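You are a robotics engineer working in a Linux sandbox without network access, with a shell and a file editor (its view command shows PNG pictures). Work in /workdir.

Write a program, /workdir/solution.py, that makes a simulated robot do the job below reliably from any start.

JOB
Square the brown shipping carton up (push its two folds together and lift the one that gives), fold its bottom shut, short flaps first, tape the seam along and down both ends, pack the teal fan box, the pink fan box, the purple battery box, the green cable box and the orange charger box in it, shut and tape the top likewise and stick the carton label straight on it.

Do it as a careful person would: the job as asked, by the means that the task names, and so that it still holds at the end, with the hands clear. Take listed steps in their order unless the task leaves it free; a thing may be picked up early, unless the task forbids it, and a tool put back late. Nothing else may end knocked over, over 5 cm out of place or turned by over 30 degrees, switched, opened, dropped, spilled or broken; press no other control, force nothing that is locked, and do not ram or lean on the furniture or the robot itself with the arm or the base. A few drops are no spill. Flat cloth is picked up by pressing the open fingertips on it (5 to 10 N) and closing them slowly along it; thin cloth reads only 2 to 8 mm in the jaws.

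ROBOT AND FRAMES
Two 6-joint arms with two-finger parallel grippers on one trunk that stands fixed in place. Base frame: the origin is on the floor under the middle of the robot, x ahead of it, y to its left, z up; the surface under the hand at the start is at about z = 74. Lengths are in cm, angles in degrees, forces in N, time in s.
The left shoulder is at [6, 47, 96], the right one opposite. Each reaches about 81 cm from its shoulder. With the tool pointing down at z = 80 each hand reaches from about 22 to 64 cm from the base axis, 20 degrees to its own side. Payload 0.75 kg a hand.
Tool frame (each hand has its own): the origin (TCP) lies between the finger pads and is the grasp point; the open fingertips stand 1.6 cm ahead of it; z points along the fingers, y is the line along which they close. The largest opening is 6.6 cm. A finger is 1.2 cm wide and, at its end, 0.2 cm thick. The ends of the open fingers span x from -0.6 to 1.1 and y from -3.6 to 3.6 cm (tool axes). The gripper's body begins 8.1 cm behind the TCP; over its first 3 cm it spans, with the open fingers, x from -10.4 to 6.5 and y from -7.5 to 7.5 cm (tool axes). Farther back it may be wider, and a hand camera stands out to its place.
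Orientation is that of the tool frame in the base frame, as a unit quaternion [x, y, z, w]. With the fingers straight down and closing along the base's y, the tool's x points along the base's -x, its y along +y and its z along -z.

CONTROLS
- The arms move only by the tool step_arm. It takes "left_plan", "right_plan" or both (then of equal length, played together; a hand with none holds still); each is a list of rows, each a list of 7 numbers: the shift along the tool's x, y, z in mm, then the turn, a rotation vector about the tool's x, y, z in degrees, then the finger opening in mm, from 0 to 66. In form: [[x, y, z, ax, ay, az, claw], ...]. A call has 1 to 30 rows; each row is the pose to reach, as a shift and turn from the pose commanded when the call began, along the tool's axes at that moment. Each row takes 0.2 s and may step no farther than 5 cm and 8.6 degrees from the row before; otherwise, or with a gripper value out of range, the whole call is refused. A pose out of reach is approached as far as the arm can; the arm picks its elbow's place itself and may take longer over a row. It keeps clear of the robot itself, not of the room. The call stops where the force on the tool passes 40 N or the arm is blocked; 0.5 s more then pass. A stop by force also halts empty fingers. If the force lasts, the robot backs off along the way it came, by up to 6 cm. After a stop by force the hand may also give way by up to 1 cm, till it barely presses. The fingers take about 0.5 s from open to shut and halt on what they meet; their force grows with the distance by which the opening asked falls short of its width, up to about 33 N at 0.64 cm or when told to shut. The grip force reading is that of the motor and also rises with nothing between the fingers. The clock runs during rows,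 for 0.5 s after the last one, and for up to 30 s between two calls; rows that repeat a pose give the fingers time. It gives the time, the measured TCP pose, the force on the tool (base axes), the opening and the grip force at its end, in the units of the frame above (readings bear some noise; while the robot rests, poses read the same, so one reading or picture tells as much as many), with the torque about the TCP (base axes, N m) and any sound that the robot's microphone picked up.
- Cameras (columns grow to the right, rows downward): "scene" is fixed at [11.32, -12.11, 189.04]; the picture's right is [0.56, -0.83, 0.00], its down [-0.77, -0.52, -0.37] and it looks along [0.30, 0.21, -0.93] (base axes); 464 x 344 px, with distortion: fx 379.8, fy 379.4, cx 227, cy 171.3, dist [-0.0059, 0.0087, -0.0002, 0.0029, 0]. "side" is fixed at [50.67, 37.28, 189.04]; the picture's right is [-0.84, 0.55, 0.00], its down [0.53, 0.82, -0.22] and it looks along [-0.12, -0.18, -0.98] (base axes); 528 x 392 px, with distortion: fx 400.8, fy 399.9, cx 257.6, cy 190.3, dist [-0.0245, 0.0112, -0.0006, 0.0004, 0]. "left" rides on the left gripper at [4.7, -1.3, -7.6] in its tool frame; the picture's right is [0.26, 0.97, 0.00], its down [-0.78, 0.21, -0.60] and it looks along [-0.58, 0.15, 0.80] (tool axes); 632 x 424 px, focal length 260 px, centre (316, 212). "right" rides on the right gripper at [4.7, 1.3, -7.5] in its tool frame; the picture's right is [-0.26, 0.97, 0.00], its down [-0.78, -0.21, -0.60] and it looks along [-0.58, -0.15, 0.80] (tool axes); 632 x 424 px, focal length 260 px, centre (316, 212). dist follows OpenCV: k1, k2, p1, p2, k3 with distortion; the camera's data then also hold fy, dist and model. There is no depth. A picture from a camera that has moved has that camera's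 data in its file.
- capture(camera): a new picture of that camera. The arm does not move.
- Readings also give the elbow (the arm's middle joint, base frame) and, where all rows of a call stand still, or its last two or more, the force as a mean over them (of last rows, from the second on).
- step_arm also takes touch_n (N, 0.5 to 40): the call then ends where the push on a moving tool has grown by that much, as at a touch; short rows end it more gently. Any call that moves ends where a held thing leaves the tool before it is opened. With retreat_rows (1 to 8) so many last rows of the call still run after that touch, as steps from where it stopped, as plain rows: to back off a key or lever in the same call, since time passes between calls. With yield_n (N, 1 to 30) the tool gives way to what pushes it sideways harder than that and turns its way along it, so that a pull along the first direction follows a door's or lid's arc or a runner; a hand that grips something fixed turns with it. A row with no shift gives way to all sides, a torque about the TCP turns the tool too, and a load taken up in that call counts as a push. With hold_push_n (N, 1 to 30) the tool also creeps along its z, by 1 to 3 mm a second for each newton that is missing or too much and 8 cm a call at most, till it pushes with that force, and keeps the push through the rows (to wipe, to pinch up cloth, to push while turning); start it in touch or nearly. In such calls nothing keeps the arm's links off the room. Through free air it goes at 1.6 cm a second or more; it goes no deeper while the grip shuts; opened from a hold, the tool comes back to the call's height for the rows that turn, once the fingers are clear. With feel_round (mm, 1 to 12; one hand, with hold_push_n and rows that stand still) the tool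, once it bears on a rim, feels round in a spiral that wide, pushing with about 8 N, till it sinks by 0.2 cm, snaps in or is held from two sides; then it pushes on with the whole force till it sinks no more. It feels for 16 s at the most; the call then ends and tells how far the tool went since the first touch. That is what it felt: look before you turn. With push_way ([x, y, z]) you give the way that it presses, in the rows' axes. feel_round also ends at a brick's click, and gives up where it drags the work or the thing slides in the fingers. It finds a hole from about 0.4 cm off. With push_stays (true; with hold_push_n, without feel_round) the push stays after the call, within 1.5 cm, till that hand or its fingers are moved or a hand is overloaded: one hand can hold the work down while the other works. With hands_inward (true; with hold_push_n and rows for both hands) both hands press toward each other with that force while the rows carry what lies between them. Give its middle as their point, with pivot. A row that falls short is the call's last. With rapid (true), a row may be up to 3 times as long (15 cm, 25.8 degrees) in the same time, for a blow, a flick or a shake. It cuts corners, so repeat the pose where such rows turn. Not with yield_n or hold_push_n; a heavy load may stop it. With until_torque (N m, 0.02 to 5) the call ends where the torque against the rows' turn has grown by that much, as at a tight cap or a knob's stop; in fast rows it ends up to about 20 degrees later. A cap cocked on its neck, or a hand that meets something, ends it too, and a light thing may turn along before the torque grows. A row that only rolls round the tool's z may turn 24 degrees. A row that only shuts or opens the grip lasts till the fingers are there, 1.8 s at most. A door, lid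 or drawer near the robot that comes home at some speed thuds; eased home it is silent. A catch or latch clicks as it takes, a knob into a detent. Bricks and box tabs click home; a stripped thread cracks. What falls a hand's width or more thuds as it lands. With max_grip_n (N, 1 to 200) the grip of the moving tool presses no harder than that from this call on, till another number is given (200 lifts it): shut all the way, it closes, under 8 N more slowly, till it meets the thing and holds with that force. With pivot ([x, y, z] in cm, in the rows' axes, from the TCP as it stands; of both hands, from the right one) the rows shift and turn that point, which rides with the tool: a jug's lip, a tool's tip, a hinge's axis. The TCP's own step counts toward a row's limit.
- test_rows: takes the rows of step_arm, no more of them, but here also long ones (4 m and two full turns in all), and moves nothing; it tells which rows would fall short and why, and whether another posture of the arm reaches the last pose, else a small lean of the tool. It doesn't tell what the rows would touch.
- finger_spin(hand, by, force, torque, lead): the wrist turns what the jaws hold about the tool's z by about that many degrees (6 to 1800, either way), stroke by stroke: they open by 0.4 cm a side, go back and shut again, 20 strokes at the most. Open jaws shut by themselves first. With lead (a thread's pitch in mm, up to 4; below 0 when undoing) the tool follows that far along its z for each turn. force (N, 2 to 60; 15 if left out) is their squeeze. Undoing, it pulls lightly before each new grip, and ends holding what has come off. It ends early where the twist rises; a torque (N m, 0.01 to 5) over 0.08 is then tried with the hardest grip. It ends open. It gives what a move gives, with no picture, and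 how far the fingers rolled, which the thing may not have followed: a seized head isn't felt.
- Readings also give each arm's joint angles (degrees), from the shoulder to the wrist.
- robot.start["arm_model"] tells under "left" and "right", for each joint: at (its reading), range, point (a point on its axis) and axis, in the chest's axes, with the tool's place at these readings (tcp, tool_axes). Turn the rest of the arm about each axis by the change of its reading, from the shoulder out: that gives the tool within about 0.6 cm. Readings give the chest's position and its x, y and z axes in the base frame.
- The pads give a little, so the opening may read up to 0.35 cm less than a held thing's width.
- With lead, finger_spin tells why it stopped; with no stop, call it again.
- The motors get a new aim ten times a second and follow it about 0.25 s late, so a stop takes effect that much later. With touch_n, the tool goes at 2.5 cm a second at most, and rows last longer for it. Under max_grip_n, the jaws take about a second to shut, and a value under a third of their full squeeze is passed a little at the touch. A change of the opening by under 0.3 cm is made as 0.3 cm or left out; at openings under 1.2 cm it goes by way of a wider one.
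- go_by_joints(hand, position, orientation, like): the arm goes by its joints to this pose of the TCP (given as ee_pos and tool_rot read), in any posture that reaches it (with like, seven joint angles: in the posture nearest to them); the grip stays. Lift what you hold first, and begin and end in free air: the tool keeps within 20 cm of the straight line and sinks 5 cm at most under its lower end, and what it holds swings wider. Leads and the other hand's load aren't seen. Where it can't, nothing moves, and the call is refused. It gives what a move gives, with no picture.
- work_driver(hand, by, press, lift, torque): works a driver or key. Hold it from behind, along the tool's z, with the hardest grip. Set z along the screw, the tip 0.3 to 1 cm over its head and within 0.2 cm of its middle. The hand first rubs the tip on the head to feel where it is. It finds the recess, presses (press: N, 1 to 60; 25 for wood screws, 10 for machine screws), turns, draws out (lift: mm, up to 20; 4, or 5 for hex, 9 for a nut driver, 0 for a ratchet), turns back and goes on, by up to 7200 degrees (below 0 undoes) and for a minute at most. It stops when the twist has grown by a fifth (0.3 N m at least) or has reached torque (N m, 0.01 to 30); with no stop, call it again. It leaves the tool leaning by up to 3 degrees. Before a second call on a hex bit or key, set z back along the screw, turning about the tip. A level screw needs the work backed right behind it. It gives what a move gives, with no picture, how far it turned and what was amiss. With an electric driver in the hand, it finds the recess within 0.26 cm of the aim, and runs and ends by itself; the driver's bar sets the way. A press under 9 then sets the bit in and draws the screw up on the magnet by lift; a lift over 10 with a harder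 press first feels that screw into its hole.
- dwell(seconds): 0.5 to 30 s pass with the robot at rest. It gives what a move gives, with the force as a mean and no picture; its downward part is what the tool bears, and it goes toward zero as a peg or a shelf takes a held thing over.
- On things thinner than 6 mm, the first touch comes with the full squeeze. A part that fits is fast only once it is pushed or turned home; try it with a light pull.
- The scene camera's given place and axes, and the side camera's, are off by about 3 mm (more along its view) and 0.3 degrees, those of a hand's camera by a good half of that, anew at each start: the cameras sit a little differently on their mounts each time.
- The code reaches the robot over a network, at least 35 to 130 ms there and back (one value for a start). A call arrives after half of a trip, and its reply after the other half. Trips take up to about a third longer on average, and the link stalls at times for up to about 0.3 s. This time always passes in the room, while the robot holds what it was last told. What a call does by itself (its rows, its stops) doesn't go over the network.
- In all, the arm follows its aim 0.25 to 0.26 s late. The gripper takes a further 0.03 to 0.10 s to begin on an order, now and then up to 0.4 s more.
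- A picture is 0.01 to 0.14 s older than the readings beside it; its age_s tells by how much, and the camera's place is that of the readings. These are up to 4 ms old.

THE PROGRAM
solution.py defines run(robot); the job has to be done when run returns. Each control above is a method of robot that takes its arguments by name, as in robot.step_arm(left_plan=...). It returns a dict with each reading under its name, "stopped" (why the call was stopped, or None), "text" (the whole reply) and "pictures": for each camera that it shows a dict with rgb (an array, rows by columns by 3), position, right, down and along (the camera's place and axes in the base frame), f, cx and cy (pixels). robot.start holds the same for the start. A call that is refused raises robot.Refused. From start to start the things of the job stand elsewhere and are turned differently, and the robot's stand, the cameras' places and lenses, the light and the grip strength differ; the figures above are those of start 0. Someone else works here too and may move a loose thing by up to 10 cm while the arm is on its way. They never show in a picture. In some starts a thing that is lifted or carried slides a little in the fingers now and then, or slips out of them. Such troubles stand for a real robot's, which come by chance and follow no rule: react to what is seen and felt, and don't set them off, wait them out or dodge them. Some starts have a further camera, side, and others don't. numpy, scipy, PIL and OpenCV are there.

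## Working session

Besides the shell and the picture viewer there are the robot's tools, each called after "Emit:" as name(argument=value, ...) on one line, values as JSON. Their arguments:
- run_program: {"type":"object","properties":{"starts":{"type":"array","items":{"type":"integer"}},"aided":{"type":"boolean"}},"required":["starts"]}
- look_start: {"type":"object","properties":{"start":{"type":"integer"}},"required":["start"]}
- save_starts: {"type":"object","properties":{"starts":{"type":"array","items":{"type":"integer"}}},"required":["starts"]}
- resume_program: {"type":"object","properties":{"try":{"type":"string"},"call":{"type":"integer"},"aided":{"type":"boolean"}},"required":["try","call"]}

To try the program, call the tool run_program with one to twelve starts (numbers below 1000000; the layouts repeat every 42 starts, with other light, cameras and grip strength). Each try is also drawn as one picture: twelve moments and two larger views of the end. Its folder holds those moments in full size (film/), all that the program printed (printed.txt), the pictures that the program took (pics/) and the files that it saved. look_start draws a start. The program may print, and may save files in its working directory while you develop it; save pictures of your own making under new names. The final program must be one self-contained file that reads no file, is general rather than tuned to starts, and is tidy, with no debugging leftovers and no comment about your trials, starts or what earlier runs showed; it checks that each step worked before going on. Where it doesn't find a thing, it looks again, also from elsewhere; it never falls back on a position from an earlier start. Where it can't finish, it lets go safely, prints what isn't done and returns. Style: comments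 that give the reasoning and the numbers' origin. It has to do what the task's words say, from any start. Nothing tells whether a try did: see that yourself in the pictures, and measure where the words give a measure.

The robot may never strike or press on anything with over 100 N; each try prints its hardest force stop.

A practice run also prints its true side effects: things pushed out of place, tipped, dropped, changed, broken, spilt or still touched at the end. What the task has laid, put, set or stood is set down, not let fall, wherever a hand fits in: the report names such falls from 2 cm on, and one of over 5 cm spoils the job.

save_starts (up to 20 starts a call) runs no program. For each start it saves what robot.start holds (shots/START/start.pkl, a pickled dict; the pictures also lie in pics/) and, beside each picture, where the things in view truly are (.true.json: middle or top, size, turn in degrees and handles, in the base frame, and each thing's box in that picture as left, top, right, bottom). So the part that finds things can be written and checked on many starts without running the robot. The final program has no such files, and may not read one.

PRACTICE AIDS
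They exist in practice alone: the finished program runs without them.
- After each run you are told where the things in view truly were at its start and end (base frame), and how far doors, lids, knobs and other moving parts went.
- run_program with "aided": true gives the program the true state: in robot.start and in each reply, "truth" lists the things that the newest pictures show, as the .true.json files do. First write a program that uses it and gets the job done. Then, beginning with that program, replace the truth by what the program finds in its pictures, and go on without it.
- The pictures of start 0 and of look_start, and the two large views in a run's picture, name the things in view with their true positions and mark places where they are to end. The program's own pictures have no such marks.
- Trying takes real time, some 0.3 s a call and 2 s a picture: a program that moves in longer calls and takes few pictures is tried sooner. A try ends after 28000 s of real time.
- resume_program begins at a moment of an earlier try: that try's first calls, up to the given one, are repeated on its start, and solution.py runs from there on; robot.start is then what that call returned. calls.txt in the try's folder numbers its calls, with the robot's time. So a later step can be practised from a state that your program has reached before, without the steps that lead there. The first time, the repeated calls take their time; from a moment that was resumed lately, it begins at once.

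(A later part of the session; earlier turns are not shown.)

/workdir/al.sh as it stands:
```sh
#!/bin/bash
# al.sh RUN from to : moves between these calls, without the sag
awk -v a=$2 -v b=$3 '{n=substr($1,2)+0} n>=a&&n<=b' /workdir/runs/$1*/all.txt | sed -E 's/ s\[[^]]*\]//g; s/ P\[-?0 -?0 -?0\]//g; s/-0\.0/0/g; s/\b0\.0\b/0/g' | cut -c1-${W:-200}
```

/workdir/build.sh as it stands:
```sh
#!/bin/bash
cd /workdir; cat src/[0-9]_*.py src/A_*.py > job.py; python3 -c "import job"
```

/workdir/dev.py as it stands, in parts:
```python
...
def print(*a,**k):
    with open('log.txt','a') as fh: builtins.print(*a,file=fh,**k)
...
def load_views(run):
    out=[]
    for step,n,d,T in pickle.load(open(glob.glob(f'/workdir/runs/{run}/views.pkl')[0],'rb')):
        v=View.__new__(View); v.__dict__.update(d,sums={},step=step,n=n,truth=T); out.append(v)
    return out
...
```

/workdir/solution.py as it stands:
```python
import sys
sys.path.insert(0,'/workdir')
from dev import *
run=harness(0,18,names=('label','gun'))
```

```bash
cd /workdir; ./al.sh 159_start38 215 340 | grep -v "sweep\|push_again" | cut -c1-200; grep -a "tumbled\|While" runs/159_start38/log.txt | cut -c1-200 | head -50; ls runs/159_start38/film
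```

```text
#215 lift:894 R p[32.8 -18.3 100.3] e[-0.2 0 -0.5] F[1 1 -3] o5.63
#216 gun_is_back:1672 R p[42.3 -25.9 77.1] e[0.1 0.3 0.1] F[4 4 0] o6.60
#232 fetch_gun:1650 R p[18.4 -17.3 107.3] e[0 -0.2 -0.2] F[-1 -4 -2] o5.59
#233 fetch_gun:1651 R p[17.8 -17.5 89.7] e[0.3 0.1 0.1] F[0 1 1] o5.59
#234 touch:346 R p[20.7 -18.1 83.2] e[0 0 0] F[2 1 -4] o5.59
#235 touch:346 R p[19.8 -17.7 84.6] e[-0.3 0.2 0.6] F[-1 1 2] o5.58
#237 fetch_gun:1653 R p[19.8 -17.7 84.6] e[-0.3 0.2 0.5] F[-1 -0 4] o4.79
#239 return_gun:1689 R p[19.8 -17.7 84.6] e[-0.3 0.2 0.5] F[1 -1 1] o5.59
#240 lift:894 R p[19.8 -18.0 100.9] e[-0.3 -0.1 0.3] F[1 1 -2] o5.59
#241 gun_is_back:1672 R p[41.7 -25.6 76.9] e[-0.6 0.6 -0.1] F[-4 -2 -1] o6.60
#257 fetch_gun:1650 R p[19.0 -17.0 107.5] e[-0.1 0 0] F[0 -4 -2] o5.59
#258 fetch_gun:1651 R p[20.9 -17.4 90.2] e[0 0.1 0.3] F[0 -0 1] o5.59
#259 touch:346 R p[20.8 -17.5 83.9] e[-0.1 0 0] F[-0 1 1] o5.59
#261 fetch_gun:1653 R p[20.8 -17.5 83.8] e[-0.1 0 -0.1] F[1 1 6] o4.57
#263 return_gun:1689 R p[20.8 -17.5 83.8] e[-0.1 0 -0.2] F[1 1 1] o5.58
#264 lift:894 R p[20.8 -17.8 100.3] e[0 -0.3 -0.5] F[1 1 -2] o5.58
#265 gun_is_back:1672 R p[42.0 -26.1 76.7] e[-0.2 0.1 -0.3] F[-4 -2 -3] o6.58
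#281 fetch_gun:1650 R p[19.1 -16.7 107.6] e[0 0 0.1] F[-0 -3 -1] o5.58
#282 fetch_gun:1651 R p[20.5 -18.8 90.9] e[0.1 -0.1 0.1] F[0 0 2] o5.58
#283 touch:346 R p[20.8 -17.0 84.5] e[0 0 0] F[0 4 -2] o5.58
#284 touch:346 R p[20.9 -17.3 85.0] e[0 -0.1 -0.1] F[1 1 2] o5.59
#286 fetch_gun:1653 R p[20.7 -17.3 84.9] e[-0.1 0 -0.1] F[-0 -1 7] o4.96
#288 return_gun:1689 R p[20.7 -17.3 84.8] e[-0.2 0 -0.2] F[0 -0 2] o5.56
#289 lift:894 R p[20.9 -17.4 100.5] e[0 -0.2 -0.3] F[1 1 -3] o5.56
#290 gun_is_back:1672 R p[42.2 -26.0 76.7] e[-0.1 0.2 -0.3] F[-4 -3 -2] o6.56
#306 fetch_gun:1650 R p[19.1 -16.2 107.4] e[-0.1 -0.2 -0.1] F[-1 -4 -2] o5.56
#307 fetch_gun:1651 R p[20.7 -18.1 89.7] e[0.2 -0.1 0.2] F[0 -0 3] o5.56
#308 touch:346 R p[21.0 -16.6 83.9] e[0 0 0.2] F[1 -2 4] o5.58
#310 fetch_gun:1653 R p[21.0 -16.5 83.8] e[0 0 0.1] F[-1 -1 5] o4.78
#312 return_gun:1689 R p[20.9 -16.6 83.8] e[-0.1 0 0] F[-0 1 0] o5.58
#313 lift:894 R p[21.0 -16.5 100.6] e[0 0.1 -0.2] F[1 1 -2] o5.58
#314 gun_is_back:1672 R p[42.1 -26.2 76.8] e[-0.1 0 -0.2] F[-4 -2 -2] o6.58
#330 fetch_gun:1650 R p[19.5 -15.8 107.4] e[0.1 -0.2 -0.1] F[0 -4 -2] o5.58
#331 fetch_gun:1651 R p[21.2 -17.5 90.8] e[0.2 0.1 0.2] F[-1 1 2] o5.58
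#332 touch:346 R p[21.3 -16.1 85.0] e[0 -0.1 0.2] F[1 -0 3] o5.59
#334 fetch_gun:1653 R p[21.1 -16.1 84.9] e[-0.2 -0.1 0.1] F[-0 0 5] o4.96
#340 return_gun:1689 R p[21.1 -16.1 84.9] e[-0.2 -0.1 0.1] F[1 0 2] o5.56
While taping, the arm was stopped: stopped in row 8 (right hand): the held thing left the tool; the commanded pose is now the measured one.
tumbled [ 32.6 -18.4  80.2 189.7 -37.4 291.2] (-0.5, 0, 0, 90)
While putting the tape gun back, the fingers missed the tape gun.
tumbled [ 15.7 -15.7  85.3 -27.6  14.4 -92.3] (5, 20, 0, 115)
While putting the tape gun back, the fingers missed the tape gun.
tumbled [ 16.1 -16.2  85.1 -15.3  13.2 269.1] (5, 0, 0, 90)
While putting the tape gun back, the fingers missed the tape gun.
tumbled [ 16.2 -15.8  86.3 -16.9  14.7 270. ] (5, 0, 15, 90)
While putting the tape gun back, the fingers missed the tape gun.
tumbled [ 16.4 -15.   84.7 -19.1  11.7 269.1] (5, 0, 15, 90)
While putting the tape gun back, the fingers missed the tape gun.
tumbled [ 16.5 -15.   85.8 -11.8  11.2 266.4] (5, 0, 15, 90)
While putting the tape gun back, the fingers missed the tape gun.
While taping the bottom to the other end, the tape gun cannot be put back.
tumbled [ 16.6 -14.1  85.1 -14.6  10.9 -91.8] (5, 0, 15, 90)
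While putting the tape gun back, the fingers missed the tape gun.
tumbled [ 16.7 -13.3  84.3 -16.1   9.1 266.7] (5, 0, 15, 90)
While putting the tape gun back, the fingers missed the tape gun.
tumbled [ 16.1 -13.3  81.7 -40.7 -79.7 301.6] (5, -20, -15, 115)
While putting the tape gun back, the fingers missed the tape gun.
tumbled [ 15.9 -13.3  81.7 -40.6 -79.3 -58.3] (5, -20, -15, 115)
While putting the tape gun back, the fingers missed the tape gun.
tumbled [ 16.2 -13.3  81.7 -42.6 -79.5 303.6] (5, -20, -15, 115)
While putting the tape gun back, the fingers missed the tape gun.
tumbled [ 16.4 -13.5  85.   -6.3   7.5 266.1] (5, 0, 15, 90)
While putting the tape gun back, the fingers missed the tape gun.
While letting go, the tape gun cannot be put back.
While taping, the tape gun is not found from near by.
tumbled [ 16.4 -12.7  81.6 322.5 -84.7  23.8] (5, -20, -15, 65)
While putting the tape gun back, the fingers missed the tape gun.
tumbled [ 19.8 -14.1  80.6   2.1 -46.8 262.4] (-0.5, 0, 0, 115)
While putting the tape gun back, the arm was stopped: right hand out of reach, approached as far as the arm can.
tumbled [ 15.9 -14.4  81.7 -23.6 -81.7 291.1] (5, -20, -15, 115)
While putting the tape gun back, the fingers missed the tape gun.
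tumbled [ 32.3 -14.2  90.3 179.3  28.7  78.1] (-0.5, 0, 0, 90)
While putting the tape gun back, the fingers missed the tape gun.
tumbled [ 15.7 -14.3  81.7 155.9 -98.3 111.8] (5, -20, 15, 115)
While putting the tape gun back, the fingers missed the tape gun.
tumbled [ 15.9 -14.4  81.7 337.9 -81.4 -69.5] (5, -20, -15, 115)
While putting the tape gun back, the fingers missed the tape gun.
While taping the bottom to the other end, the tape gun cannot be put back.
tumbled [ 16.3 -13.9  81.7 -32.8 -81.5 299.8] (5, -20, -15, 115)
While putting the tape gun back, the fingers missed the tape gun.
tumbled [ 35.6 -13.9  83.7 177.8   2.5 237. ] (-0.5, 0, -15, 90)
While putting the tape gun back, the fingers missed the tape gun.
tumbled [ 32.9 -13.7  88.7 177.9  24.2  80.3] (-0.5, 0, 15, 90)
While putting the tape gun back, the fingers missed the tape gun.
tumbled [ 36.1 -13.4  84.  179.1   3.5 236.6] (-0.5, 0, -15, 90)
While putting the tape gun back, the fingers missed the tape gun.
tumbled [ 18.7 -13.1  84.4   5.3   6.4 305.7] (3, 0, 15, 90)
00_0s.png
01_145s.png
02_393s.png
03_650s.png
04_902s.png
05_1054s.png
06_1233s.png
07_1489s.png
08_1683s.png
09_1743s.png
10_1804s.png
11_1855s.png
```

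```bash
cd /workdir; cat dev.py | sed -n 1,220p; cat go.sh
```

```text
"""development harness: logging, checkpoints, peeks"""
import sys,pickle,glob,os,time,traceback,inspect
sys.path.insert(0,'/workdir')
import job
from job import *
from PIL import Image,ImageDraw
np.set_printoptions(precision=1,suppress=True,linewidth=200)
import builtins
def print(*a,**k):
    with open('log.txt','a') as fh: builtins.print(*a,file=fh,**k)
job.print=print
class Proxy:
    def __init__(s,robot,n=0): s._r=robot; s.n=n; s.start=robot.start; s.last=robot.start; s.truth=robot.start.get('truth',[]); s.Refused=robot.Refused; s.clock=0; s.pics=[]
    def __getattr__(s,k):
        if k.startswith('_'): raise AttributeError(k)
        fn=getattr(s._r,k)
        def call(**kw):
            r=fn(**kw); s.n+=1; s.kw=kw; s.truth=r.get('truth',s.truth); s.clock=r.get('clock',s.clock)
            if k!='capture':
                s.last=r
                odd={a[:40]:str(b)[:60] for a,b in r.items() if any(w in a for w in('reach','stopped in','heard','left the','slid'))}
                if odd: print('   !',s.n,odd,*([[(f(r[h+'_ee_pos']),f(r[h+'_ft_force'],0)) for h in ('left','right')]] if set(odd)!={'heard'} else []))
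            return r
        return call
    def __getstate__(s): return {'n':s.n}
def f(v,n=1): return ' '.join(f'{x:.{n}f}' for x in v)
def state(truth,names=()):
    out=[]
    for t in truth:
        n=t['name'].replace('brown shipping carton','').strip()
        if 'now' in t:
            if abs(t['now'])>0.5 and not ('wall' in n and abs(t['now']-90)<3) and not ('bottom' in n and abs(t['now']-90)<1): out.append(''.join(w[0] for w in n.split())+f"{t['now']:.0f}")
        elif n=='': out.append(f"C[{f(t['centre'])}]{t['yaw']:.0f}/{t['tilt']}")
        elif 'gun' in n and 'gun' in names and 'handles' in t:
            c=np.array(t['centre']); d=c-np.array(t['handles'][0]); h=rot(Z,t['yaw'])@X
            phi=-np.degrees(np.arctan2(d[2],d@h))+10.95; cs,sn=cos(phi),sin(phi)
            out.append(f"gun[{f(c)}]{t['yaw']:.0f}/{t.get('tilt')} roller[{f(c+14.1*(h*cs-Z*sn)-5*(h*sn+Z*cs))}]{phi:.0f}")
        elif any(w in n for w in names): out.append(f"{n.split()[0]}[{f(t.get('centre',t.get('top')))}]{t['yaw']:.0f}/{t.get('tilt')}")
    return ' '.join(sorted(out))
def harness(first=0,last=99,ckpt=None,peek=(),log=(),cams=None,names=(),custom=None,pre=None,size=30,every=lambda w:True,follow=False,skip=(),retry=True):
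    def run(robot):
        P=Proxy(robot)
        if ckpt:
            J=pickle.load(open(glob.glob(f'/workdir/runs/{ckpt}/ck{first}.pkl')[0],'rb')); P.n=J.arms.robot.n
            J.arms.robot=J.eyes.robot=P
            off=max(np.linalg.norm(a.reading[0]-robot.start[a.name+'_ee_pos']) for a in J.both)
            print('resumed, hands off by',round(off,2),state(P.truth))
            for a in J.both: a.way=Way(**vars(a.way)); a.adrift=False
            J.taping=None
            J.arms.take(robot.start); J.wall=getattr(J,'wall',65)
            if off>0.4 and not any(a.way.push.any() for a in J.both): J.arms.zero(*J.both)
        else: J=Job(P)
        cur=[first]; shots=[]; move=Arms.move; grip=Arms.grip
        def note(arms,where):
            with open('all.txt','a') as fh: builtins.print(f'#{P.n} {where}',*[f"{a.name[0].upper()} p[{f(a.here(a.way.at).point)}] e[{f(a.here(a.way.at).point-a.way.point)}] P[{f(a.way.push,0)}] F[{f(a.force,0)}] o{a.opening:.2f} s[{f(a.sag)}]" for a in arms],file=fh)
            if cur[0] not in log and cur[0] not in peek or not every(where): return
            if cur[0] in peek:
                for c in cams or J.eyes.fixed:
                    v=View(P.capture(camera=c)['pictures'][c],1)
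                    if c in J.eyes.fixed and J.carton:
                        px,d=v.project((list(arms)[-1].here().point if follow else J.carton(0,0,12))[None]); r=size*v.focal[0]/d[0]; u,w=px[0]
                        im=Image.fromarray(v.rgb).crop((u-r,w-r*.8,u+r,w+r*.8)).resize((300,240),Image.BICUBIC)
                    else: im=Image.fromarray(v.rgb).resize((300,240))
                    ImageDraw.Draw(im).text((2,2),f'{P.n} {where}',fill=(255,255,0)); shots.append(im)
            print(f'#{P.n} {where}',*[f"{a.name[0].upper()} {'p['+f(a.here(a.way.at).point)+'] ' if a.load else ''}e[{f(a.here(a.way.at).point-a.way.point)}] F[{f(a.force,0)}] o{a.opening:.1f}" for a in arms],'|',state(P.truth,names))
        def caller():
            fr=inspect.stack()[2]; return f'{fr.function}:{fr.lineno}'
        def moved(self,paths,*a,**k):
            w=caller()
            try: move(self,paths,*a,**k)
            finally:
                if not w.startswith(('withdraw','settle')): note(list(paths),w)
        def gripped(self,claw,*arms,**k): w=caller(); grip(self,claw,*arms,**k); note(arms,w)
        Arms.move=moved; Arms.grip=gripped; J.move=J.arms.move
        hand,room=Eyes.hand,Eyes.room; views=[]
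        def keep(v): views.append((cur[0],P.n,{k:x for k,x in vars(v).items() if k not in('masks','sums','hsv')},P.truth))
        def hand2(self,arm): v=hand(self,arm); keep(v); return v
        def room2(self): V=room(self); [keep(v) for v in V]; return V
        Eyes.hand,Eyes.room=hand2,room2
        def failed(e):
            W=Image.new('RGB',(1264,848))
            for j,c in enumerate(robot.start['pictures']): W.paste(Image.fromarray(P.capture(camera=c)['pictures'][c]['rgb']).resize((632,424)),(j%2*632,j//2*424))
            W.save(f'fail{P.n}.png')
            print('FAILED in',cur[0],'call',P.n,repr(e)[:90],state(P.truth,names),[f'{t.name}:{t.lineno}' for t in traceback.extract_tb(e.__traceback__)[1:] if t.name not in('moved','gripped')])
        try:
            if pre: pre(J)
            if custom: custom(J,P)
            for i,(name,step) in enumerate(J.steps()):
                if i<first or i>last or custom or i in skip: continue
                cur[0]=i; t=time.process_time()
                def watched():
                    try: step()
                    except (Trouble,robot.Refused) as e: failed(e); raise
                if not (J.attempt(name,watched) if retry else watched() or 1): print('GAVE UP'); break
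                c=J.carton; print(f'== {i} {name}: call {P.n} t={P.clock:.0f} cpu={time.process_time()-t:.0f} carton {c.x:.1f} {c.y:.1f} {c.yaw:.0f} |',state(P.truth,names))
                mv=J.move; J.move=None; pickle.dump(J,open(f'ck{i+1}.pkl','wb')); J.move=mv
        except Exception as e:
            failed(e)
        finally:
            Arms.move,Arms.grip,Eyes.hand,Eyes.room=move,grip,hand,room
            pickle.dump(views,open('views.pkl','wb'))
            for k in range(0,len(shots),24):
                S=shots[k:k+24]; W=Image.new('RGB',(300*min(6,len(S)),240*-(-len(S)//6)))
                for j,im in enumerate(S): W.paste(im,(j%6*300,j//6*240))
                W.save(f'peek{k//24}.png')
    return run
def load_views(run):
    out=[]
    for step,n,d,T in pickle.load(open(glob.glob(f'/workdir/runs/{run}/views.pkl')[0],'rb')):
        v=View.__new__(View); v.__dict__.update(d,sums={},step=step,n=n,truth=T); out.append(v)
    return out
def quick_top(J):
    J.find_carton(OPEN_CARTON,*J.both); J.dip=3; J.choose_spot(38.5,5.4); J.stand_up(5.4,90); J.find_carton(OPEN_CARTON,*J.both)
    J.shut(10.4); J.first_strip(10.4)
#!/bin/bash
# go.sh "harness args"
cd /workdir; ./build.sh && printf "import sys\nsys.path.insert(0,'/workdir')\nfrom dev import *\nrun=harness($1)\n" > solution.py
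```

```bash
cd /workdir; cat src/8_pack.py src/A_run.py
```

```text
# ---------------------------------------------------------------------------------------------
# Packing
# ---------------------------------------------------------------------------------------------

FLOOR = 0.75  # the folded bottom flaps
SHELF = FLOOR + FAN[2]


@dataclass(frozen=True)
class Berth:
    """How a box is gripped, and where the middle of its bottom goes in the carton."""
    size: tuple
    point: np.ndarray
    axes: np.ndarray
    depth: float      # of the fingertips under the box's top
    dip: float = 90   # of the hand, along the box
    along: float = 0  # of the fingers from the box's middle

    @property
    def tips(self):
        return vec(self.along, 0, self.size[2] - self.depth)

    def holding(self, point, axes, claw=0.0):
        """The hand with the box's bottom at this point."""
        grip = pointing(0, self.dip)
        return Way(point, axes @ grip, claw, at=TIP - self.tips @ grip)

    def taking(self, box, lean, claw):
        """The hand at the standing box. If it leans sideways, the box tips square to the jaws as they shut."""
        return Way(box(*self.tips + Z * claw / 4 * abs(sin(lean))), box.axes @ rot(X, lean) @ pointing(0, self.dip), claw)

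    def eyeing(self, box):
        """Turned as for the grip, so that the arm's errors are the same in the look and in the grip."""
        return looking(box(0, 0, self.size[2]), box.axes @ pointing(0, self.dip), 31 - self.size[2])

    def tilted(self, by):
        """Gripped at another dip. In the carton the hand stands as before, so the box lands on one end."""
        axes = self.axes @ rot(Y, -by)
        rise = self.size[0] / 2 * (abs(axes[2, 0]) - abs(self.axes[2, 0]))
        return replace(self, dip=self.dip + by, axes=axes, point=self.point + rise * Z)


# The hand is nearly as wide as the carton, so the fans go in leaning and rock back against the long
# walls. The flat boxes lie on them, between the short flaps' ends. The charger box is too high for
# that; the fingers only just enter the gap between the fans, so it hangs from one end to reach down.
BERTHS = dict(teal=Berth(FAN, vec(5.7, 0, FLOOR + 1.0), rot(Y, -20) @ rot(Z, -90), 3.3),
              pink=Berth(FAN, vec(-5.7, 0, FLOOR + 1.0), rot(Y, 20) @ rot(Z, -90), 3.3),
              purple=Berth(SMALL, vec(4.6, -0.7, SHELF), rot(Z, 0), 1.7, 75),
              green=Berth(SMALL, vec(-4.6, -0.7, SHELF), rot(Z, 180), 1.7, 75),
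              orange=Berth(CHARGER, vec(0, 5.8, 2.5), rot(X, -30) @ rot(Z, -90), 1.1, 120, 2.5))


class Packer(Taper):

    def choose_grip(self, colour, box):
        """Either end ahead, and leaning no more than keeps the hand off the robot, the carton and the wall."""
        blocks = *BASE, Block(self.carton, (2 * WIDE + 1, 2 * LONG + 1, OVER_FLAPS))
        leans = (0,) if SIZES[colour] == FAN else (0, -7, 7, -14, 14)

        def cost(grip):
            place, berth, lean = grip
            way = berth.taking(place, lean, OPEN)
            ways = way, *map(self.left.reaching, (way.backed(5), way.shifted(10 * Z), berth.eyeing(place)))
            angles = [self.left.solve(way, spare=2) for way in ways]
            if any(q is None for q in angles) or np.ptp(angles, axis=0).max() > 120:
                return np.inf
            body = np.vstack([way.tcp + HAND_BODY @ way.axes.T for way in ways])
            lack = max(1 - min(self.wall - 1 - body[:, 1].max(), *(b.gap(body).min() for b in blocks)), 0)
            straight = 3 * max(16 - min(q[4] for q in angles), 0)  # a straight wrist spins at the least move
            return 30 * lack + straight + abs(berth.dip - BERTHS[colour].dip) + 1.5 * abs(lean) + abs(angles[0][5]) / 30

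        return min(itertools.product((box, box.moved(yaw=180)), (BERTHS[colour].tilted(by) for by in (0, -7, 7, -14, 14)),
                                     leans), key=cost)

    def holds(self, colour):
        """The pads give by up to 0.35 cm. The charger box fits in as well if it has fallen on its side."""
        width = SIZES[colour][1]
        return self.left.way.claw == 0 and (CHARGER[2] if colour == "orange" else width) - 0.55 < self.left.opening < width + 0.25

    def pick(self, colour):
        """Grips the box, and tells its berth and how the hand stands."""
        left, size = self.left, SIZES[colour]

        def hover(box):
            self.boxes[colour] = box
            place, berth, _ = self.choose_grip(colour, box)
            return left.reaching(berth.eyeing(place))

        self.approach(left, PALE_BOXES[colour], self.boxes[colour], hover, lambda views: self.seek_box(colour, views))
        place, berth, lean = self.choose_grip(colour, self.boxes[colour])
        grip = berth.taking(place, lean, min(size[1] + 1.5 + abs(lean) / 20, OPEN))
        print('grip', colour, place, berth.dip, lean)
        self.move({left: left.reaching(grip.backed(berth.depth + 1.5))})
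        self.arms.settle(left, within=0.12)
        if self.arms.touch(left, grip, 8, step=1) < 0.6:
            self.arms.grip(0, left)
        if not self.holds(colour):
            self.arms.grip(grip.claw, left)
            raise Trouble(f"the fingers missed the {colour} box")
        return berth, grip

    def stow(self, berth):
        left = self.left

        def station(height, aside=0.0):
            point = berth.point + vec(aside, 0, height)
            return berth.holding(self.carton(*point), self.carton.axes @ berth.axes)

        self.find_carton(OPEN_CARTON, self.right)
        upright = pointing(self.carton.yaw + heading(berth.axes @ X), 90) @ pointing(0, berth.dip).T
        above = left.reaching(berth.holding(self.carton(0, berth.point[1] / 2 + 1, OVER_FLAPS), upright))
        self.move({left: above}, swing=True)
        self.move({left: station(8, -0.8 * np.sign(berth.point[0]))}, step=2)
        for aside in (0, -0.6, 0.6, 0):  # until it does not land on a fan's edge
            self.move({left: [station(6.5, aside), station(1.5, aside)]}, step=1, touching=True)
            if (left.here(left.way.at).point - left.way.point)[2] < 1.2:
                break
            self.move({left: station(6.5, aside)}, step=1.5, touching=True)
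        else:
            raise Trouble("the box does not go into its place")
        self.move({left: station(-0.3, aside)}, step=0.6, touching=True)
        self.arms.grip(min(berth.size[1] + 0.7, OPEN), left)
        self.move({left: left.way.backed(berth.depth + 1)}, step=1, touching=True)
        self.move({left: left.reaching(replace(above, claw=None, at=TIP))})

    def spread_fans(self):
        """Opens the fingertips between the fans, which leaves them against the walls and room for the charger box."""
        def station(height, claw):
            return Way(self.carton(0, 2, height), self.carton.axes @ pointing(-90, 90), claw)

        self.move({self.left: self.left.reaching(station(OVER_FLAPS, 0))}, swing=True)
        self.move({self.left: station(SHELF + 2, 0)}, step=2)
        self.move({self.left: [station(SHELF - 1, claw) for claw in (0, 0, 1.5, 3, 4, 4.6, 5.2, 5.2, 5.2, 3.5, 3.5)]},
                  step=1, touching=True)
        self.move({self.left: [station(SHELF + 2, 3.5), self.left.reaching(station(OVER_FLAPS, 3.5))]})

    def is_packed(self, colour):
        """Looks into the carton. The orange box's top looks as white as the others' stickers, but lies between the fans."""
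        down = looking(self.carton(0, 0, SHELF), self.carton.axes @ pointing(-90, 95), 33)
        self.move({self.left: self.left.reaching(down)}, step=4, swing=True)
        colours, width, height, share = ((("orange", "white"), CHARGER[1], FLOOR + CHARGER[2], 0.5) if colour == "orange"
                                         else ((colour,), 2 * WIDE - 2, TOP, 0.12))
        inside = placed(self.carton, block(vec(width, 2 * LONG - 2, 0), (0, 0, height)))
        area = evidence([self.eyes.hand(self.left)], (colours, ("none",)), inside)[1]
        print('inside', colour, round(area))
        return area > share * SIZES[colour][0] * SIZES[colour][1]

    def pack(self, colour):
        """A box that slips out on the way is picked up anew; one that will not go in is put back."""
        left = self.left
        for _ in range(6):
            try:
                if not self.holds(colour):
                    berth = None
                    berth, grip = self.pick(colour)
                self.lift(left)
                self.stow(berth)
            except Trouble as trouble:
                print(f"While packing the {colour} box, {trouble}.")
                self.lift(left)
            if berth and not self.holds(colour) and self.is_packed(colour):
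                del self.boxes[colour]
                return
        if self.holds(colour):
            self.move({left: left.reaching(grip.shifted(10 * Z, claw=0))}, swing=True)
            self.arms.touch(left, replace(grip, claw=0), 8, step=1)
        raise Trouble("it does not get into the carton")


# ---------------------------------------------------------------------------------------------
# The job
# ---------------------------------------------------------------------------------------------

class Job(Labeller):

    def let_go(self):
        """Sets down what the hands hold and takes them back out of the way, as far as the arms allow."""
        def back_off(arm):
            way = arm.here(TCP)
            self.arms.grip(max(arm.way.claw, min(arm.opening + 0.6, OPEN)), arm)
            steeper = rot(Y, 12 * max(way.axes[0, 2], 0)) @ way.axes  # backing level, it would meet the base plate
            self.move({arm: arm.reaching(way.backed(6, axes=steeper).shifted(Z))}, step=1.5, touching=True)
            self.lift(arm)

        actions = [self.return_gun, *(lambda arm=arm: back_off(arm) for arm in self.both), lambda: self.withdraw(*self.both)]
        for action in actions:
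            try:
                action()
            except (Trouble, self.arms.robot.Refused) as trouble:
                print(f"While letting go, {trouble}.")

    def attempt(self, name, step):
        """Each step begins with a look at how things stand, so it can be begun anew."""
        for _ in range(3):
            try:
                step()
                return True
            except (Trouble, self.arms.robot.Refused) as trouble:
                print(f"While {name}, {trouble}.")
                self.let_go()
        return False

    def steps(self):
        packing = [(f"packing the {colour} box", lambda colour=colour: self.pack(colour)) for colour in BOXES]
        return [("finding the things", self.survey),
                ("squaring the carton", self.square),
                ("standing it bottom up", self.stand_on_head),
                ("folding the bottom shut", lambda: self.shut(BOTTOM)),
                ("taping the bottom to one end", lambda: self.tape_right_end(BOTTOM, False)),
                ("turning the carton round", lambda: self.turn_round(BOTTOM)),
                ("taping the bottom to the other end", lambda: self.tape_right_end(BOTTOM, True)),
                ("turning it upright", self.turn_upright),
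                *packing[:2],
                ("making room between the fans", self.spread_fans),
                *packing[2:],
                ("folding the top shut", lambda: self.shut(TOP)),
                ("taping the top to one end", lambda: self.tape_right_end(TOP, False)),
                ("turning the carton round", lambda: self.turn_round(TOP)),
                ("taping the top to the other end", lambda: self.tape_right_end(TOP, True)),
                ("sticking the label on", self.stick_label)]


def run(robot):
    job = Job(robot)
    steps = job.steps()
    while steps and job.attempt(*steps[0]):
        del steps[0]
    print("Not done: " + "; ".join(name for name, _ in steps) + "." if steps else "The carton is packed and labelled.")
```

View /workdir/runs/159_start39/film.png

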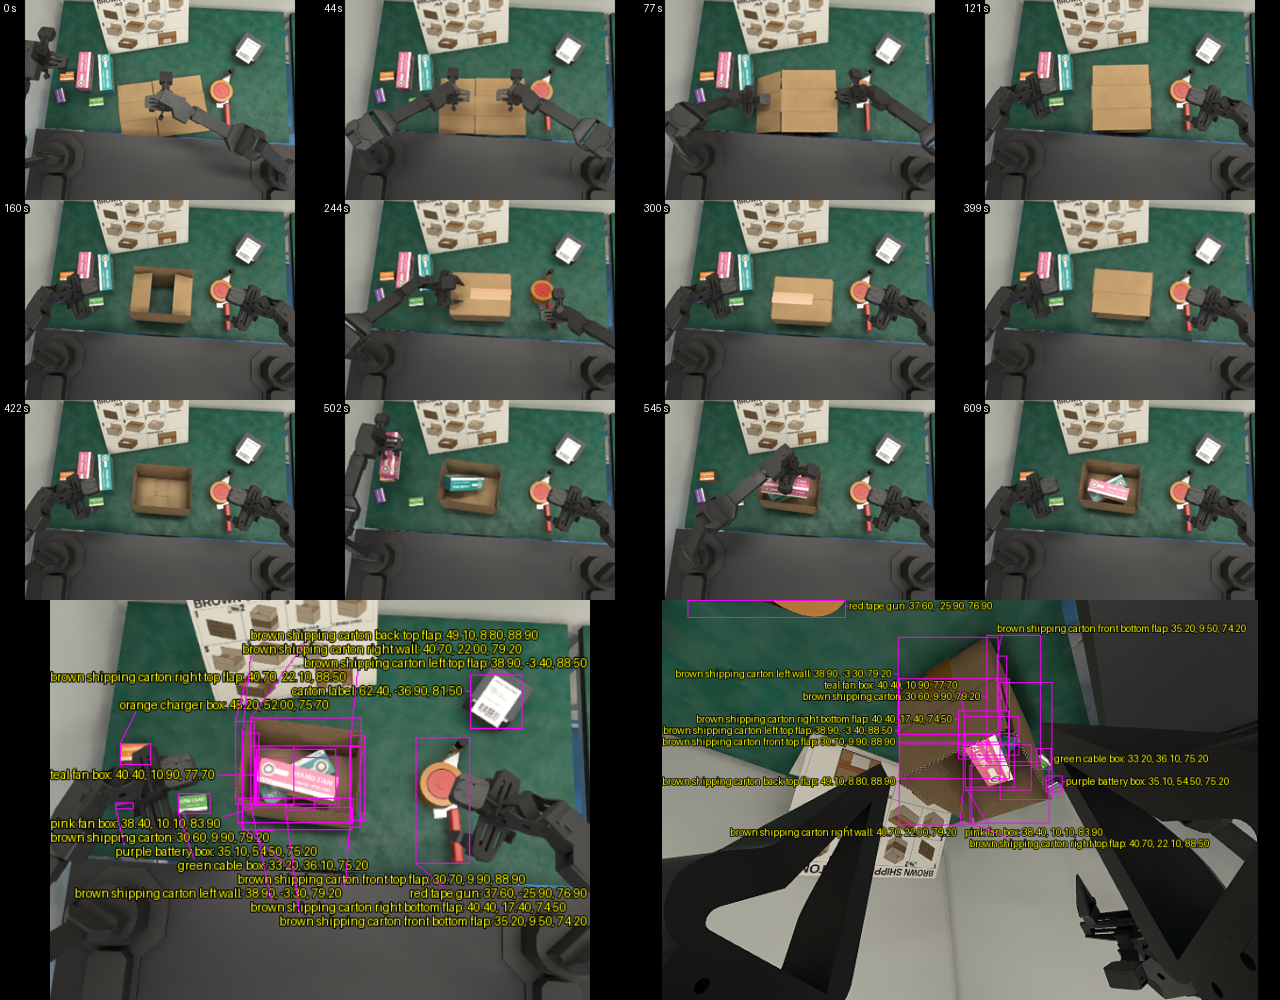

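```bash
cd /workdir; grep -a -n "== 7" runs/159_start39/log.txt; sed -n '/== 7/,$p' runs/159_start39/log.txt | cut -c1-220 | head -30; ./al.sh 159_start39 285 345 | grep -v "sweep\|push_again" | cut -c1-200
```

```text
53:== 7 turning it upright: call 264 t=422 cpu=1 carton 38.2 4.1 -1 | C[29.3 4.0 79.2]89/90 btf-2 carton[62.4 -36.9 81.5]-122/0 ftf1 gun[37.6 -25.9 76.9]5/0 roller[50.4 -24.8 69.3]11 rtf1
== 7 turning it upright: call 264 t=422 cpu=1 carton 38.2 4.1 -1 | C[29.3 4.0 79.2]89/90 btf-2 carton[62.4 -36.9 81.5]-122/0 ftf1 gun[37.6 -25.9 76.9]5/0 roller[50.4 -24.8 69.3]11 rtf1
approach teal box [47.4 32.4  9.3] [47.3 32.6  8.6]
grip teal Place(x=np.float64(47.31128165015053), y=np.float64(32.59960990459245), yaw=np.float64(8.560098753372984)) 90 0
   ! 273 {'stopped in row 3 (left hand)': 'the force on the tool changed by as much as was asked; the c'} [('48.0 32.2 82.1', '0 0 4'), ('28.2 -20.4 109.0', '1 1 2')]
   ! 274 {'stopped in row 2 (left hand)': 'the force on the tool changed by as much as was asked; the c'} [('48.1 32.1 82.2', '-2 1 2'), ('28.2 -20.4 109.0', '-1 -1 -0')]
While packing the teal box, the fingers missed the teal box.
approach teal box [47.3 32.6  8.6] [49.7 27.5  9.1]
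approach teal box [49.7 27.5  9.1] [50.1 27.6  9.1]
grip teal Place(x=np.float64(50.076646843337016), y=np.float64(27.650711583656474), yaw=np.float64(9.114962045629682)) 90 0
While packing the teal box, the box does not go into its place.
inside teal 87
== 8 packing the teal box: call 316 t=488 cpu=1 carton 39.2 7.5 -2 | C[30.6 10.1 79.2]86/90 btf-1 carton[62.4 -36.9 81.5]-122/0 ftf1 ltf-2 rtf-2
approach pink box [47.8 43.6  2.2] [47.8 43.2  1.4]
grip pink Place(x=np.float64(47.824325803010936), y=np.float64(43.175594685183974), yaw=np.float64(1.4051762374964198)) 90 0
While packing the pink box, the box does not go into its place.
While packing the pink box, the box does not go into its place.
inside pink 84
== 9 packing the pink box: call 370 t=565 cpu=1 carton 39.6 9.8 -4 | C[30.6 9.9 79.2]86/90 btf-1 carton[62.4 -36.9 81.5]-122/0 ftf1 ltf-1 rtf-1
   ! 372 {'stopped in row 7 (left hand)': 'the force on the tool passed its limit at 40 N (the readings'} [('40.5 11.2 88.8', '-2 2 6'), ('28.2 -20.3 109.1', '-0 -0 0')]
FAILED in 10 call 376 Trouble('the arm was stopped: stopped in row 7 (left hand): the force on the tool passed i C[30.6 9.9 79.2]86/90 btf-1 carton[62.4 -36.9 81.5]-122/0 ftf1 ltf-1 rtf-1 ['spread_fans:1943', 'move:337']
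While making room between the fans, the arm was stopped: stopped in row 7 (left hand): the force on the tool passed its limit at 40 N (the readings are from after the stop); the commanded pose is now the measured one.
   ! 385 {'stopped in row 7 (left hand)': 'the force on the tool passed its limit at 40 N (the readings'} [('41.3 10.9 88.7', '-2 1 7'), ('28.4 -19.8 108.6', '-2 -1 -2')]
FAILED in 10 call 389 Trouble('the arm was stopped: stopped in row 7 (left hand): the force on the tool passed i C[30.6 9.9 79.2]86/90 btf-1 carton[62.4 -36.9 81.5]-122/0 ftf1 ltf-1 rtf-1 ['spread_fans:1943', 'move:337']
While making room between the fans, the arm was stopped: stopped in row 7 (left hand): the force on the tool passed its limit at 40 N (the readings are from after the stop); the commanded pose is now the measured one.
   ! 398 {'stopped in row 7 (left hand)': 'the force on the tool passed its limit at 40 N (the readings'} [('41.3 10.9 88.8', '1 0 7'), ('28.3 -19.8 108.4', '-2 -2 -2')]
FAILED in 10 call 402 Trouble('the arm was stopped: stopped in row 7 (left hand): the force on the tool passed i C[30.6 9.9 79.2]86/90 btf-1 carton[62.4 -36.9 81.5]-122/0 ftf1 ltf-1 rtf-1 ['spread_fans:1943', 'move:337']
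While making room between the fans, the arm was stopped: stopped in row 7 (left hand): the force on the tool passed its limit at 40 N (the readings are from after the stop); the commanded pose is now the measured one.
GAVE UP
#287 touch:346 L p[50.0 27.5 77.7] e[0 -0.2 0.4] F[2 -0 2] o6.61
#288 pick:1907 L p[50.0 27.5 77.7] e[0 -0.1 0.4] F[2 -0 7] o5.71
#289 lift:894 L p[50.1 27.5 98.6] e[0 -0.1 -0.5] F[0 0 -5] o5.71
#293 stow:1923 L p[38.0 5.3 96.2] e[-0.4 -0.1 0.1] F[-7 9 -5] o5.71
#294 stow:1924 L p[43.4 4.3 84.0] e[0.1 0.1 0.2] F[1 -2 1] o5.71
#295 stow:1926 L p[44.2 2.8 79.4] e[0.1 -1.5 2.2] F[-2 -2 17] o5.71
#296 stow:1929 L p[44.1 4.6 81.2] e[0.1 0.4 -1.1] F[-0 -0 -6] o5.71
#297 stow:1926 L p[43.8 2.6 79.4] e[0.3 -1.7 2.1] F[0 -4 13] o5.71
#298 stow:1929 L p[43.4 4.5 81.2] e[-0.1 0.2 -1.0] F[0 -0 -5] o5.71
#299 stow:1926 L p[44.9 2.7 79.4] e[0.2 -1.5 2.2] F[-2 -1 16] o5.71
#300 stow:1929 L p[44.7 4.6 81.2] e[0 0.4 -1.1] F[0 -1 -6] o5.71
#301 stow:1926 L p[44.3 2.7 79.5] e[0.2 -1.6 2.2] F[-3 1 15] o5.71
#302 stow:1929 L p[44.0 4.5 81.2] e[-0.1 0.2 -1.0] F[-0 -0 -5] o5.71
#303 lift:894 L p[44.0 4.3 94.7] e[0 0 -1.3] F[-3 3 -4] o5.71
#304 lift:894 L p[44.1 4.2 96.0] e[0.1 0 0] F[1 -1 -4] o5.71
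#308 stow:1923 L p[39.7 8.6 96.5] e[0.4 0.1 0.4] F[2 -3 -3] o5.71
#309 stow:1924 L p[43.9 7.0 84.7] e[-0.3 -0.3 1.0] F[0 -2 3] o5.71
#310 stow:1926 L p[45.2 7.5 77.4] e[0.3 0.1 0.2] F[1 -1 2] o5.71
#311 stow:1932 L p[45.3 7.3 76.5] e[0.4 0 1.1] F[-4 3 14] o5.71
#312 stow:1933 L p[45.4 7.3 76.7] e[0.5 0 1.2] F[1 1 2] o6.61
#313 stow:1934 L p[43.5 7.6 79.2] e[0 0.2 -0.3] F[4 -5 -3] o6.61
#314 stow:1935 L p[39.5 8.7 96.0] e[0.2 0.2 -0.1] F[-5 6 -1] o6.61
#315 is_packed:1951 L p[39.3 7.4 81.4] e[0.1 -0.1 0] F[-6 7 -4] o6.61
#317 approach:995 L p[47.9 43.4 80.8] e[0.1 -0.2 0.2] F[6 -1 0] o6.61
#320 pick:1904 L p[47.8 43.2 82.3] e[-0.1 0.1 0.2] F[2 0 2] o6.61
#322 touch:346 L p[47.8 43.0 77.3] e[-0.1 -0.1 0] F[1 -0 2] o6.61
#323 pick:1907 L p[47.8 43.2 77.2] e[0 0 -0.1] F[3 1 9] o5.71
#324 lift:894 L p[47.8 43.1 98.3] e[0 -0.1 -0.8] F[0 -1 -5] o5.71
#328 stow:1923 L p[39.4 10.9 96.0] e[-0.3 0 -0.1] F[-5 6 -6] o5.71
#329 stow:1924 L p[35.5 10.4 84.0] e[0.7 0.2 0.2] F[1 -2 -0] o5.71
#330 stow:1926 L p[33.8 9.1 80.6] e[-0.2 -1.2 3.4] F[-10 9 36] o5.74
#331 stow:1929 L p[33.6 10.7 81.5] e[-0.4 0.4 -0.7] F[0 -1 -5] o5.71
#332 stow:1926 L p[33.5 9.4 80.4] e[0.1 -0.9 3.2] F[-7 10 37] o5.74
#333 stow:1929 L p[33.0 10.6 81.6] e[-0.4 0.3 -0.7] F[0 -0 -6] o5.77
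#334 stow:1926 L p[34.4 9.4 79.4] e[-0.1 -0.8 2.1] F[-7 6 28] o5.71
#335 stow:1929 L p[34.5 10.6 81.6] e[-0.1 0.3 -0.6] F[0 1 -5] o5.71
#336 stow:1926 L p[33.9 10.0 78.9] e[-0.1 -0.4 1.6] F[-5 6 23] o5.74
#337 stow:1929 L p[33.6 10.5 81.4] e[-0.4 0.2 -0.8] F[-1 -0 -5] o5.71
#338 lift:894 L p[33.7 10.2 95.5] e[-0.2 -0.1 -0.4] F[-5 5 -3] o5.71
#339 lift:894 L p[34.1 10.3 95.8] e[0.2 0 -0.2] F[3 -4 -2] o5.71
#343 stow:1923 L p[39.4 10.8 96.2] e[-0.2 -0.1 0.1] F[6 -7 -0] o5.71
#344 stow:1924 L p[35.0 10.2 84.2] e[0.4 0.1 0.4] F[1 -0 -0] o5.71
#345 stow:1926 L p[33.8 10.0 78.9] e[0 -0.2 1.7] F[-5 8 22] o5.71
```

```bash
cd /workdir; ./al.sh 159_start39 265 294 | grep -v "sweep\|push_again" | cut -c1-200; python3 - <<'E'
import sys; sys.path.insert(0,'/workdir')
import dev
from dev import *
V=load_views('159_start39')
S=[v for v in V if 265<=v.n<=330]
for v in S:
    t=[x for x in v.truth if 'teal' in x['name'] or x['name']=='brown shipping carton']
    import builtins; builtins.print(v.n,v.rgb.shape,[(x['name'][:6],x['centre'],x['yaw'],x.get('tilt')) for x in t])
W=Image.new('RGB',(421*4,283*-(-len(S)//4)))
for j,v in enumerate(S):
    im=Image.fromarray(v.rgb).resize((421,283)); ImageDraw.Draw(im).text((2,2),str(v.n),fill=(255,255,0)); W.paste(im,(j%4*421,j//4*283))
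W.save('tmp/m.png')
E
```

```text
#265 approach:995 L p[46.9 32.5 80.2] e[-0.5 0.1 -0.4] F[-5 2 -2] o6.61
#269 pick:1904 L p[47.3 32.5 82.3] e[0 -0.1 0.2] F[2 -1 1] o6.61
#273 touch:346 L p[47.6 32.4 80.5] e[0 0 0] F[0 0 4] o6.61
#274 touch:346 L p[47.7 32.4 80.6] e[0 0 0] F[-2 1 2] o6.61
#275 pick:1909 L p[47.6 32.5 80.6] e[-0.2 0.1 0] F[-5 2 0] o6.61
#276 lift:894 L p[47.7 32.3 99.1] e[0 -0.1 0] F[-0 -0 -3] o6.61
#277 approach:995 L p[47.5 32.7 80.9] e[0.1 0.1 0.3] F[6 -2 -0] o6.61
#280 approach:995 L p[49.4 27.5 80.5] e[-0.3 0.1 -0.1] F[-5 3 -2] o6.61
#283 pick:1904 L p[50.3 27.7 82.3] e[0.2 0.1 0.2] F[0 -1 2] o6.61
#287 touch:346 L p[50.0 27.5 77.7] e[0 -0.2 0.4] F[2 -0 2] o6.61
#288 pick:1907 L p[50.0 27.5 77.7] e[0 -0.1 0.4] F[2 -0 7] o5.71
#289 lift:894 L p[50.1 27.5 98.6] e[0 -0.1 -0.5] F[0 0 -5] o5.71
#293 stow:1923 L p[38.0 5.3 96.2] e[-0.4 -0.1 0.1] F[-7 9 -5] o5.71
#294 stow:1924 L p[43.4 4.3 84.0] e[0.1 0.1 0.2] F[1 -2 1] o5.71
268 (424, 632, 3) [('brown ', [29.3, 4.0, 79.2], 89.0, 90), ('teal f', [47.5, 32.4, 77.3], -171.0, 0)]
279 (424, 632, 3) [('brown ', [29.3, 4.0, 79.2], 89.0, 90), ('teal f', [44.1, 26.5, 77.3], -171.0, 0)]
282 (424, 632, 3) [('brown ', [29.3, 4.0, 79.2], 89.0, 90), ('teal f', [44.1, 26.5, 77.3], -171.0, 0)]
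291 (344, 464, 3) [('brown ', [29.3, 4.0, 79.2], 89.0, 90), ('teal f', [44.2, 26.4, 98.4], -171.0, 1)]
291 (392, 528, 3) [('brown ', [29.3, 4.0, 79.2], 89.0, 90), ('teal f', [44.2, 26.4, 98.4], -171.0, 1)]
292 (424, 632, 3) [('brown ', [29.3, 4.0, 79.2], 89.0, 90), ('teal f', [44.2, 26.4, 98.4], -171.0, 1)]
306 (344, 464, 3) [('brown ', [30.2, 7.2, 79.2], 88.0, 90), ('teal f', [42.3, 9.9, 102.4], 103.0, 41)]
306 (392, 528, 3) [('brown ', [30.2, 7.2, 79.2], 88.0, 90), ('teal f', [42.3, 9.9, 102.4], 103.0, 41)]
307 (424, 632, 3) [('brown ', [30.2, 7.2, 79.2], 88.0, 90), ('teal f', [42.3, 9.9, 102.4], 103.0, 41)]
316 (424, 632, 3) [('brown ', [30.6, 10.1, 79.2], 86.0, 90), ('teal f', [42.5, 12.7, 83.2], 106.0, 45)]
319 (424, 632, 3) [('brown ', [30.6, 10.1, 79.2], 86.0, 90), ('teal f', [42.5, 12.7, 83.2], 106.0, 45)]
326 (344, 464, 3) [('brown ', [30.6, 10.1, 79.2], 86.0, 90), ('teal f', [42.5, 12.7, 83.2], 106.0, 45)]
326 (392, 528, 3) [('brown ', [30.6, 10.1, 79.2], 86.0, 90), ('teal f', [42.5, 12.7, 83.2], 106.0, 45)]
327 (424, 632, 3) [('brown ', [30.6, 10.1, 79.2], 86.0, 90), ('teal f', [42.5, 12.7, 83.2], 106.0, 45)]
```

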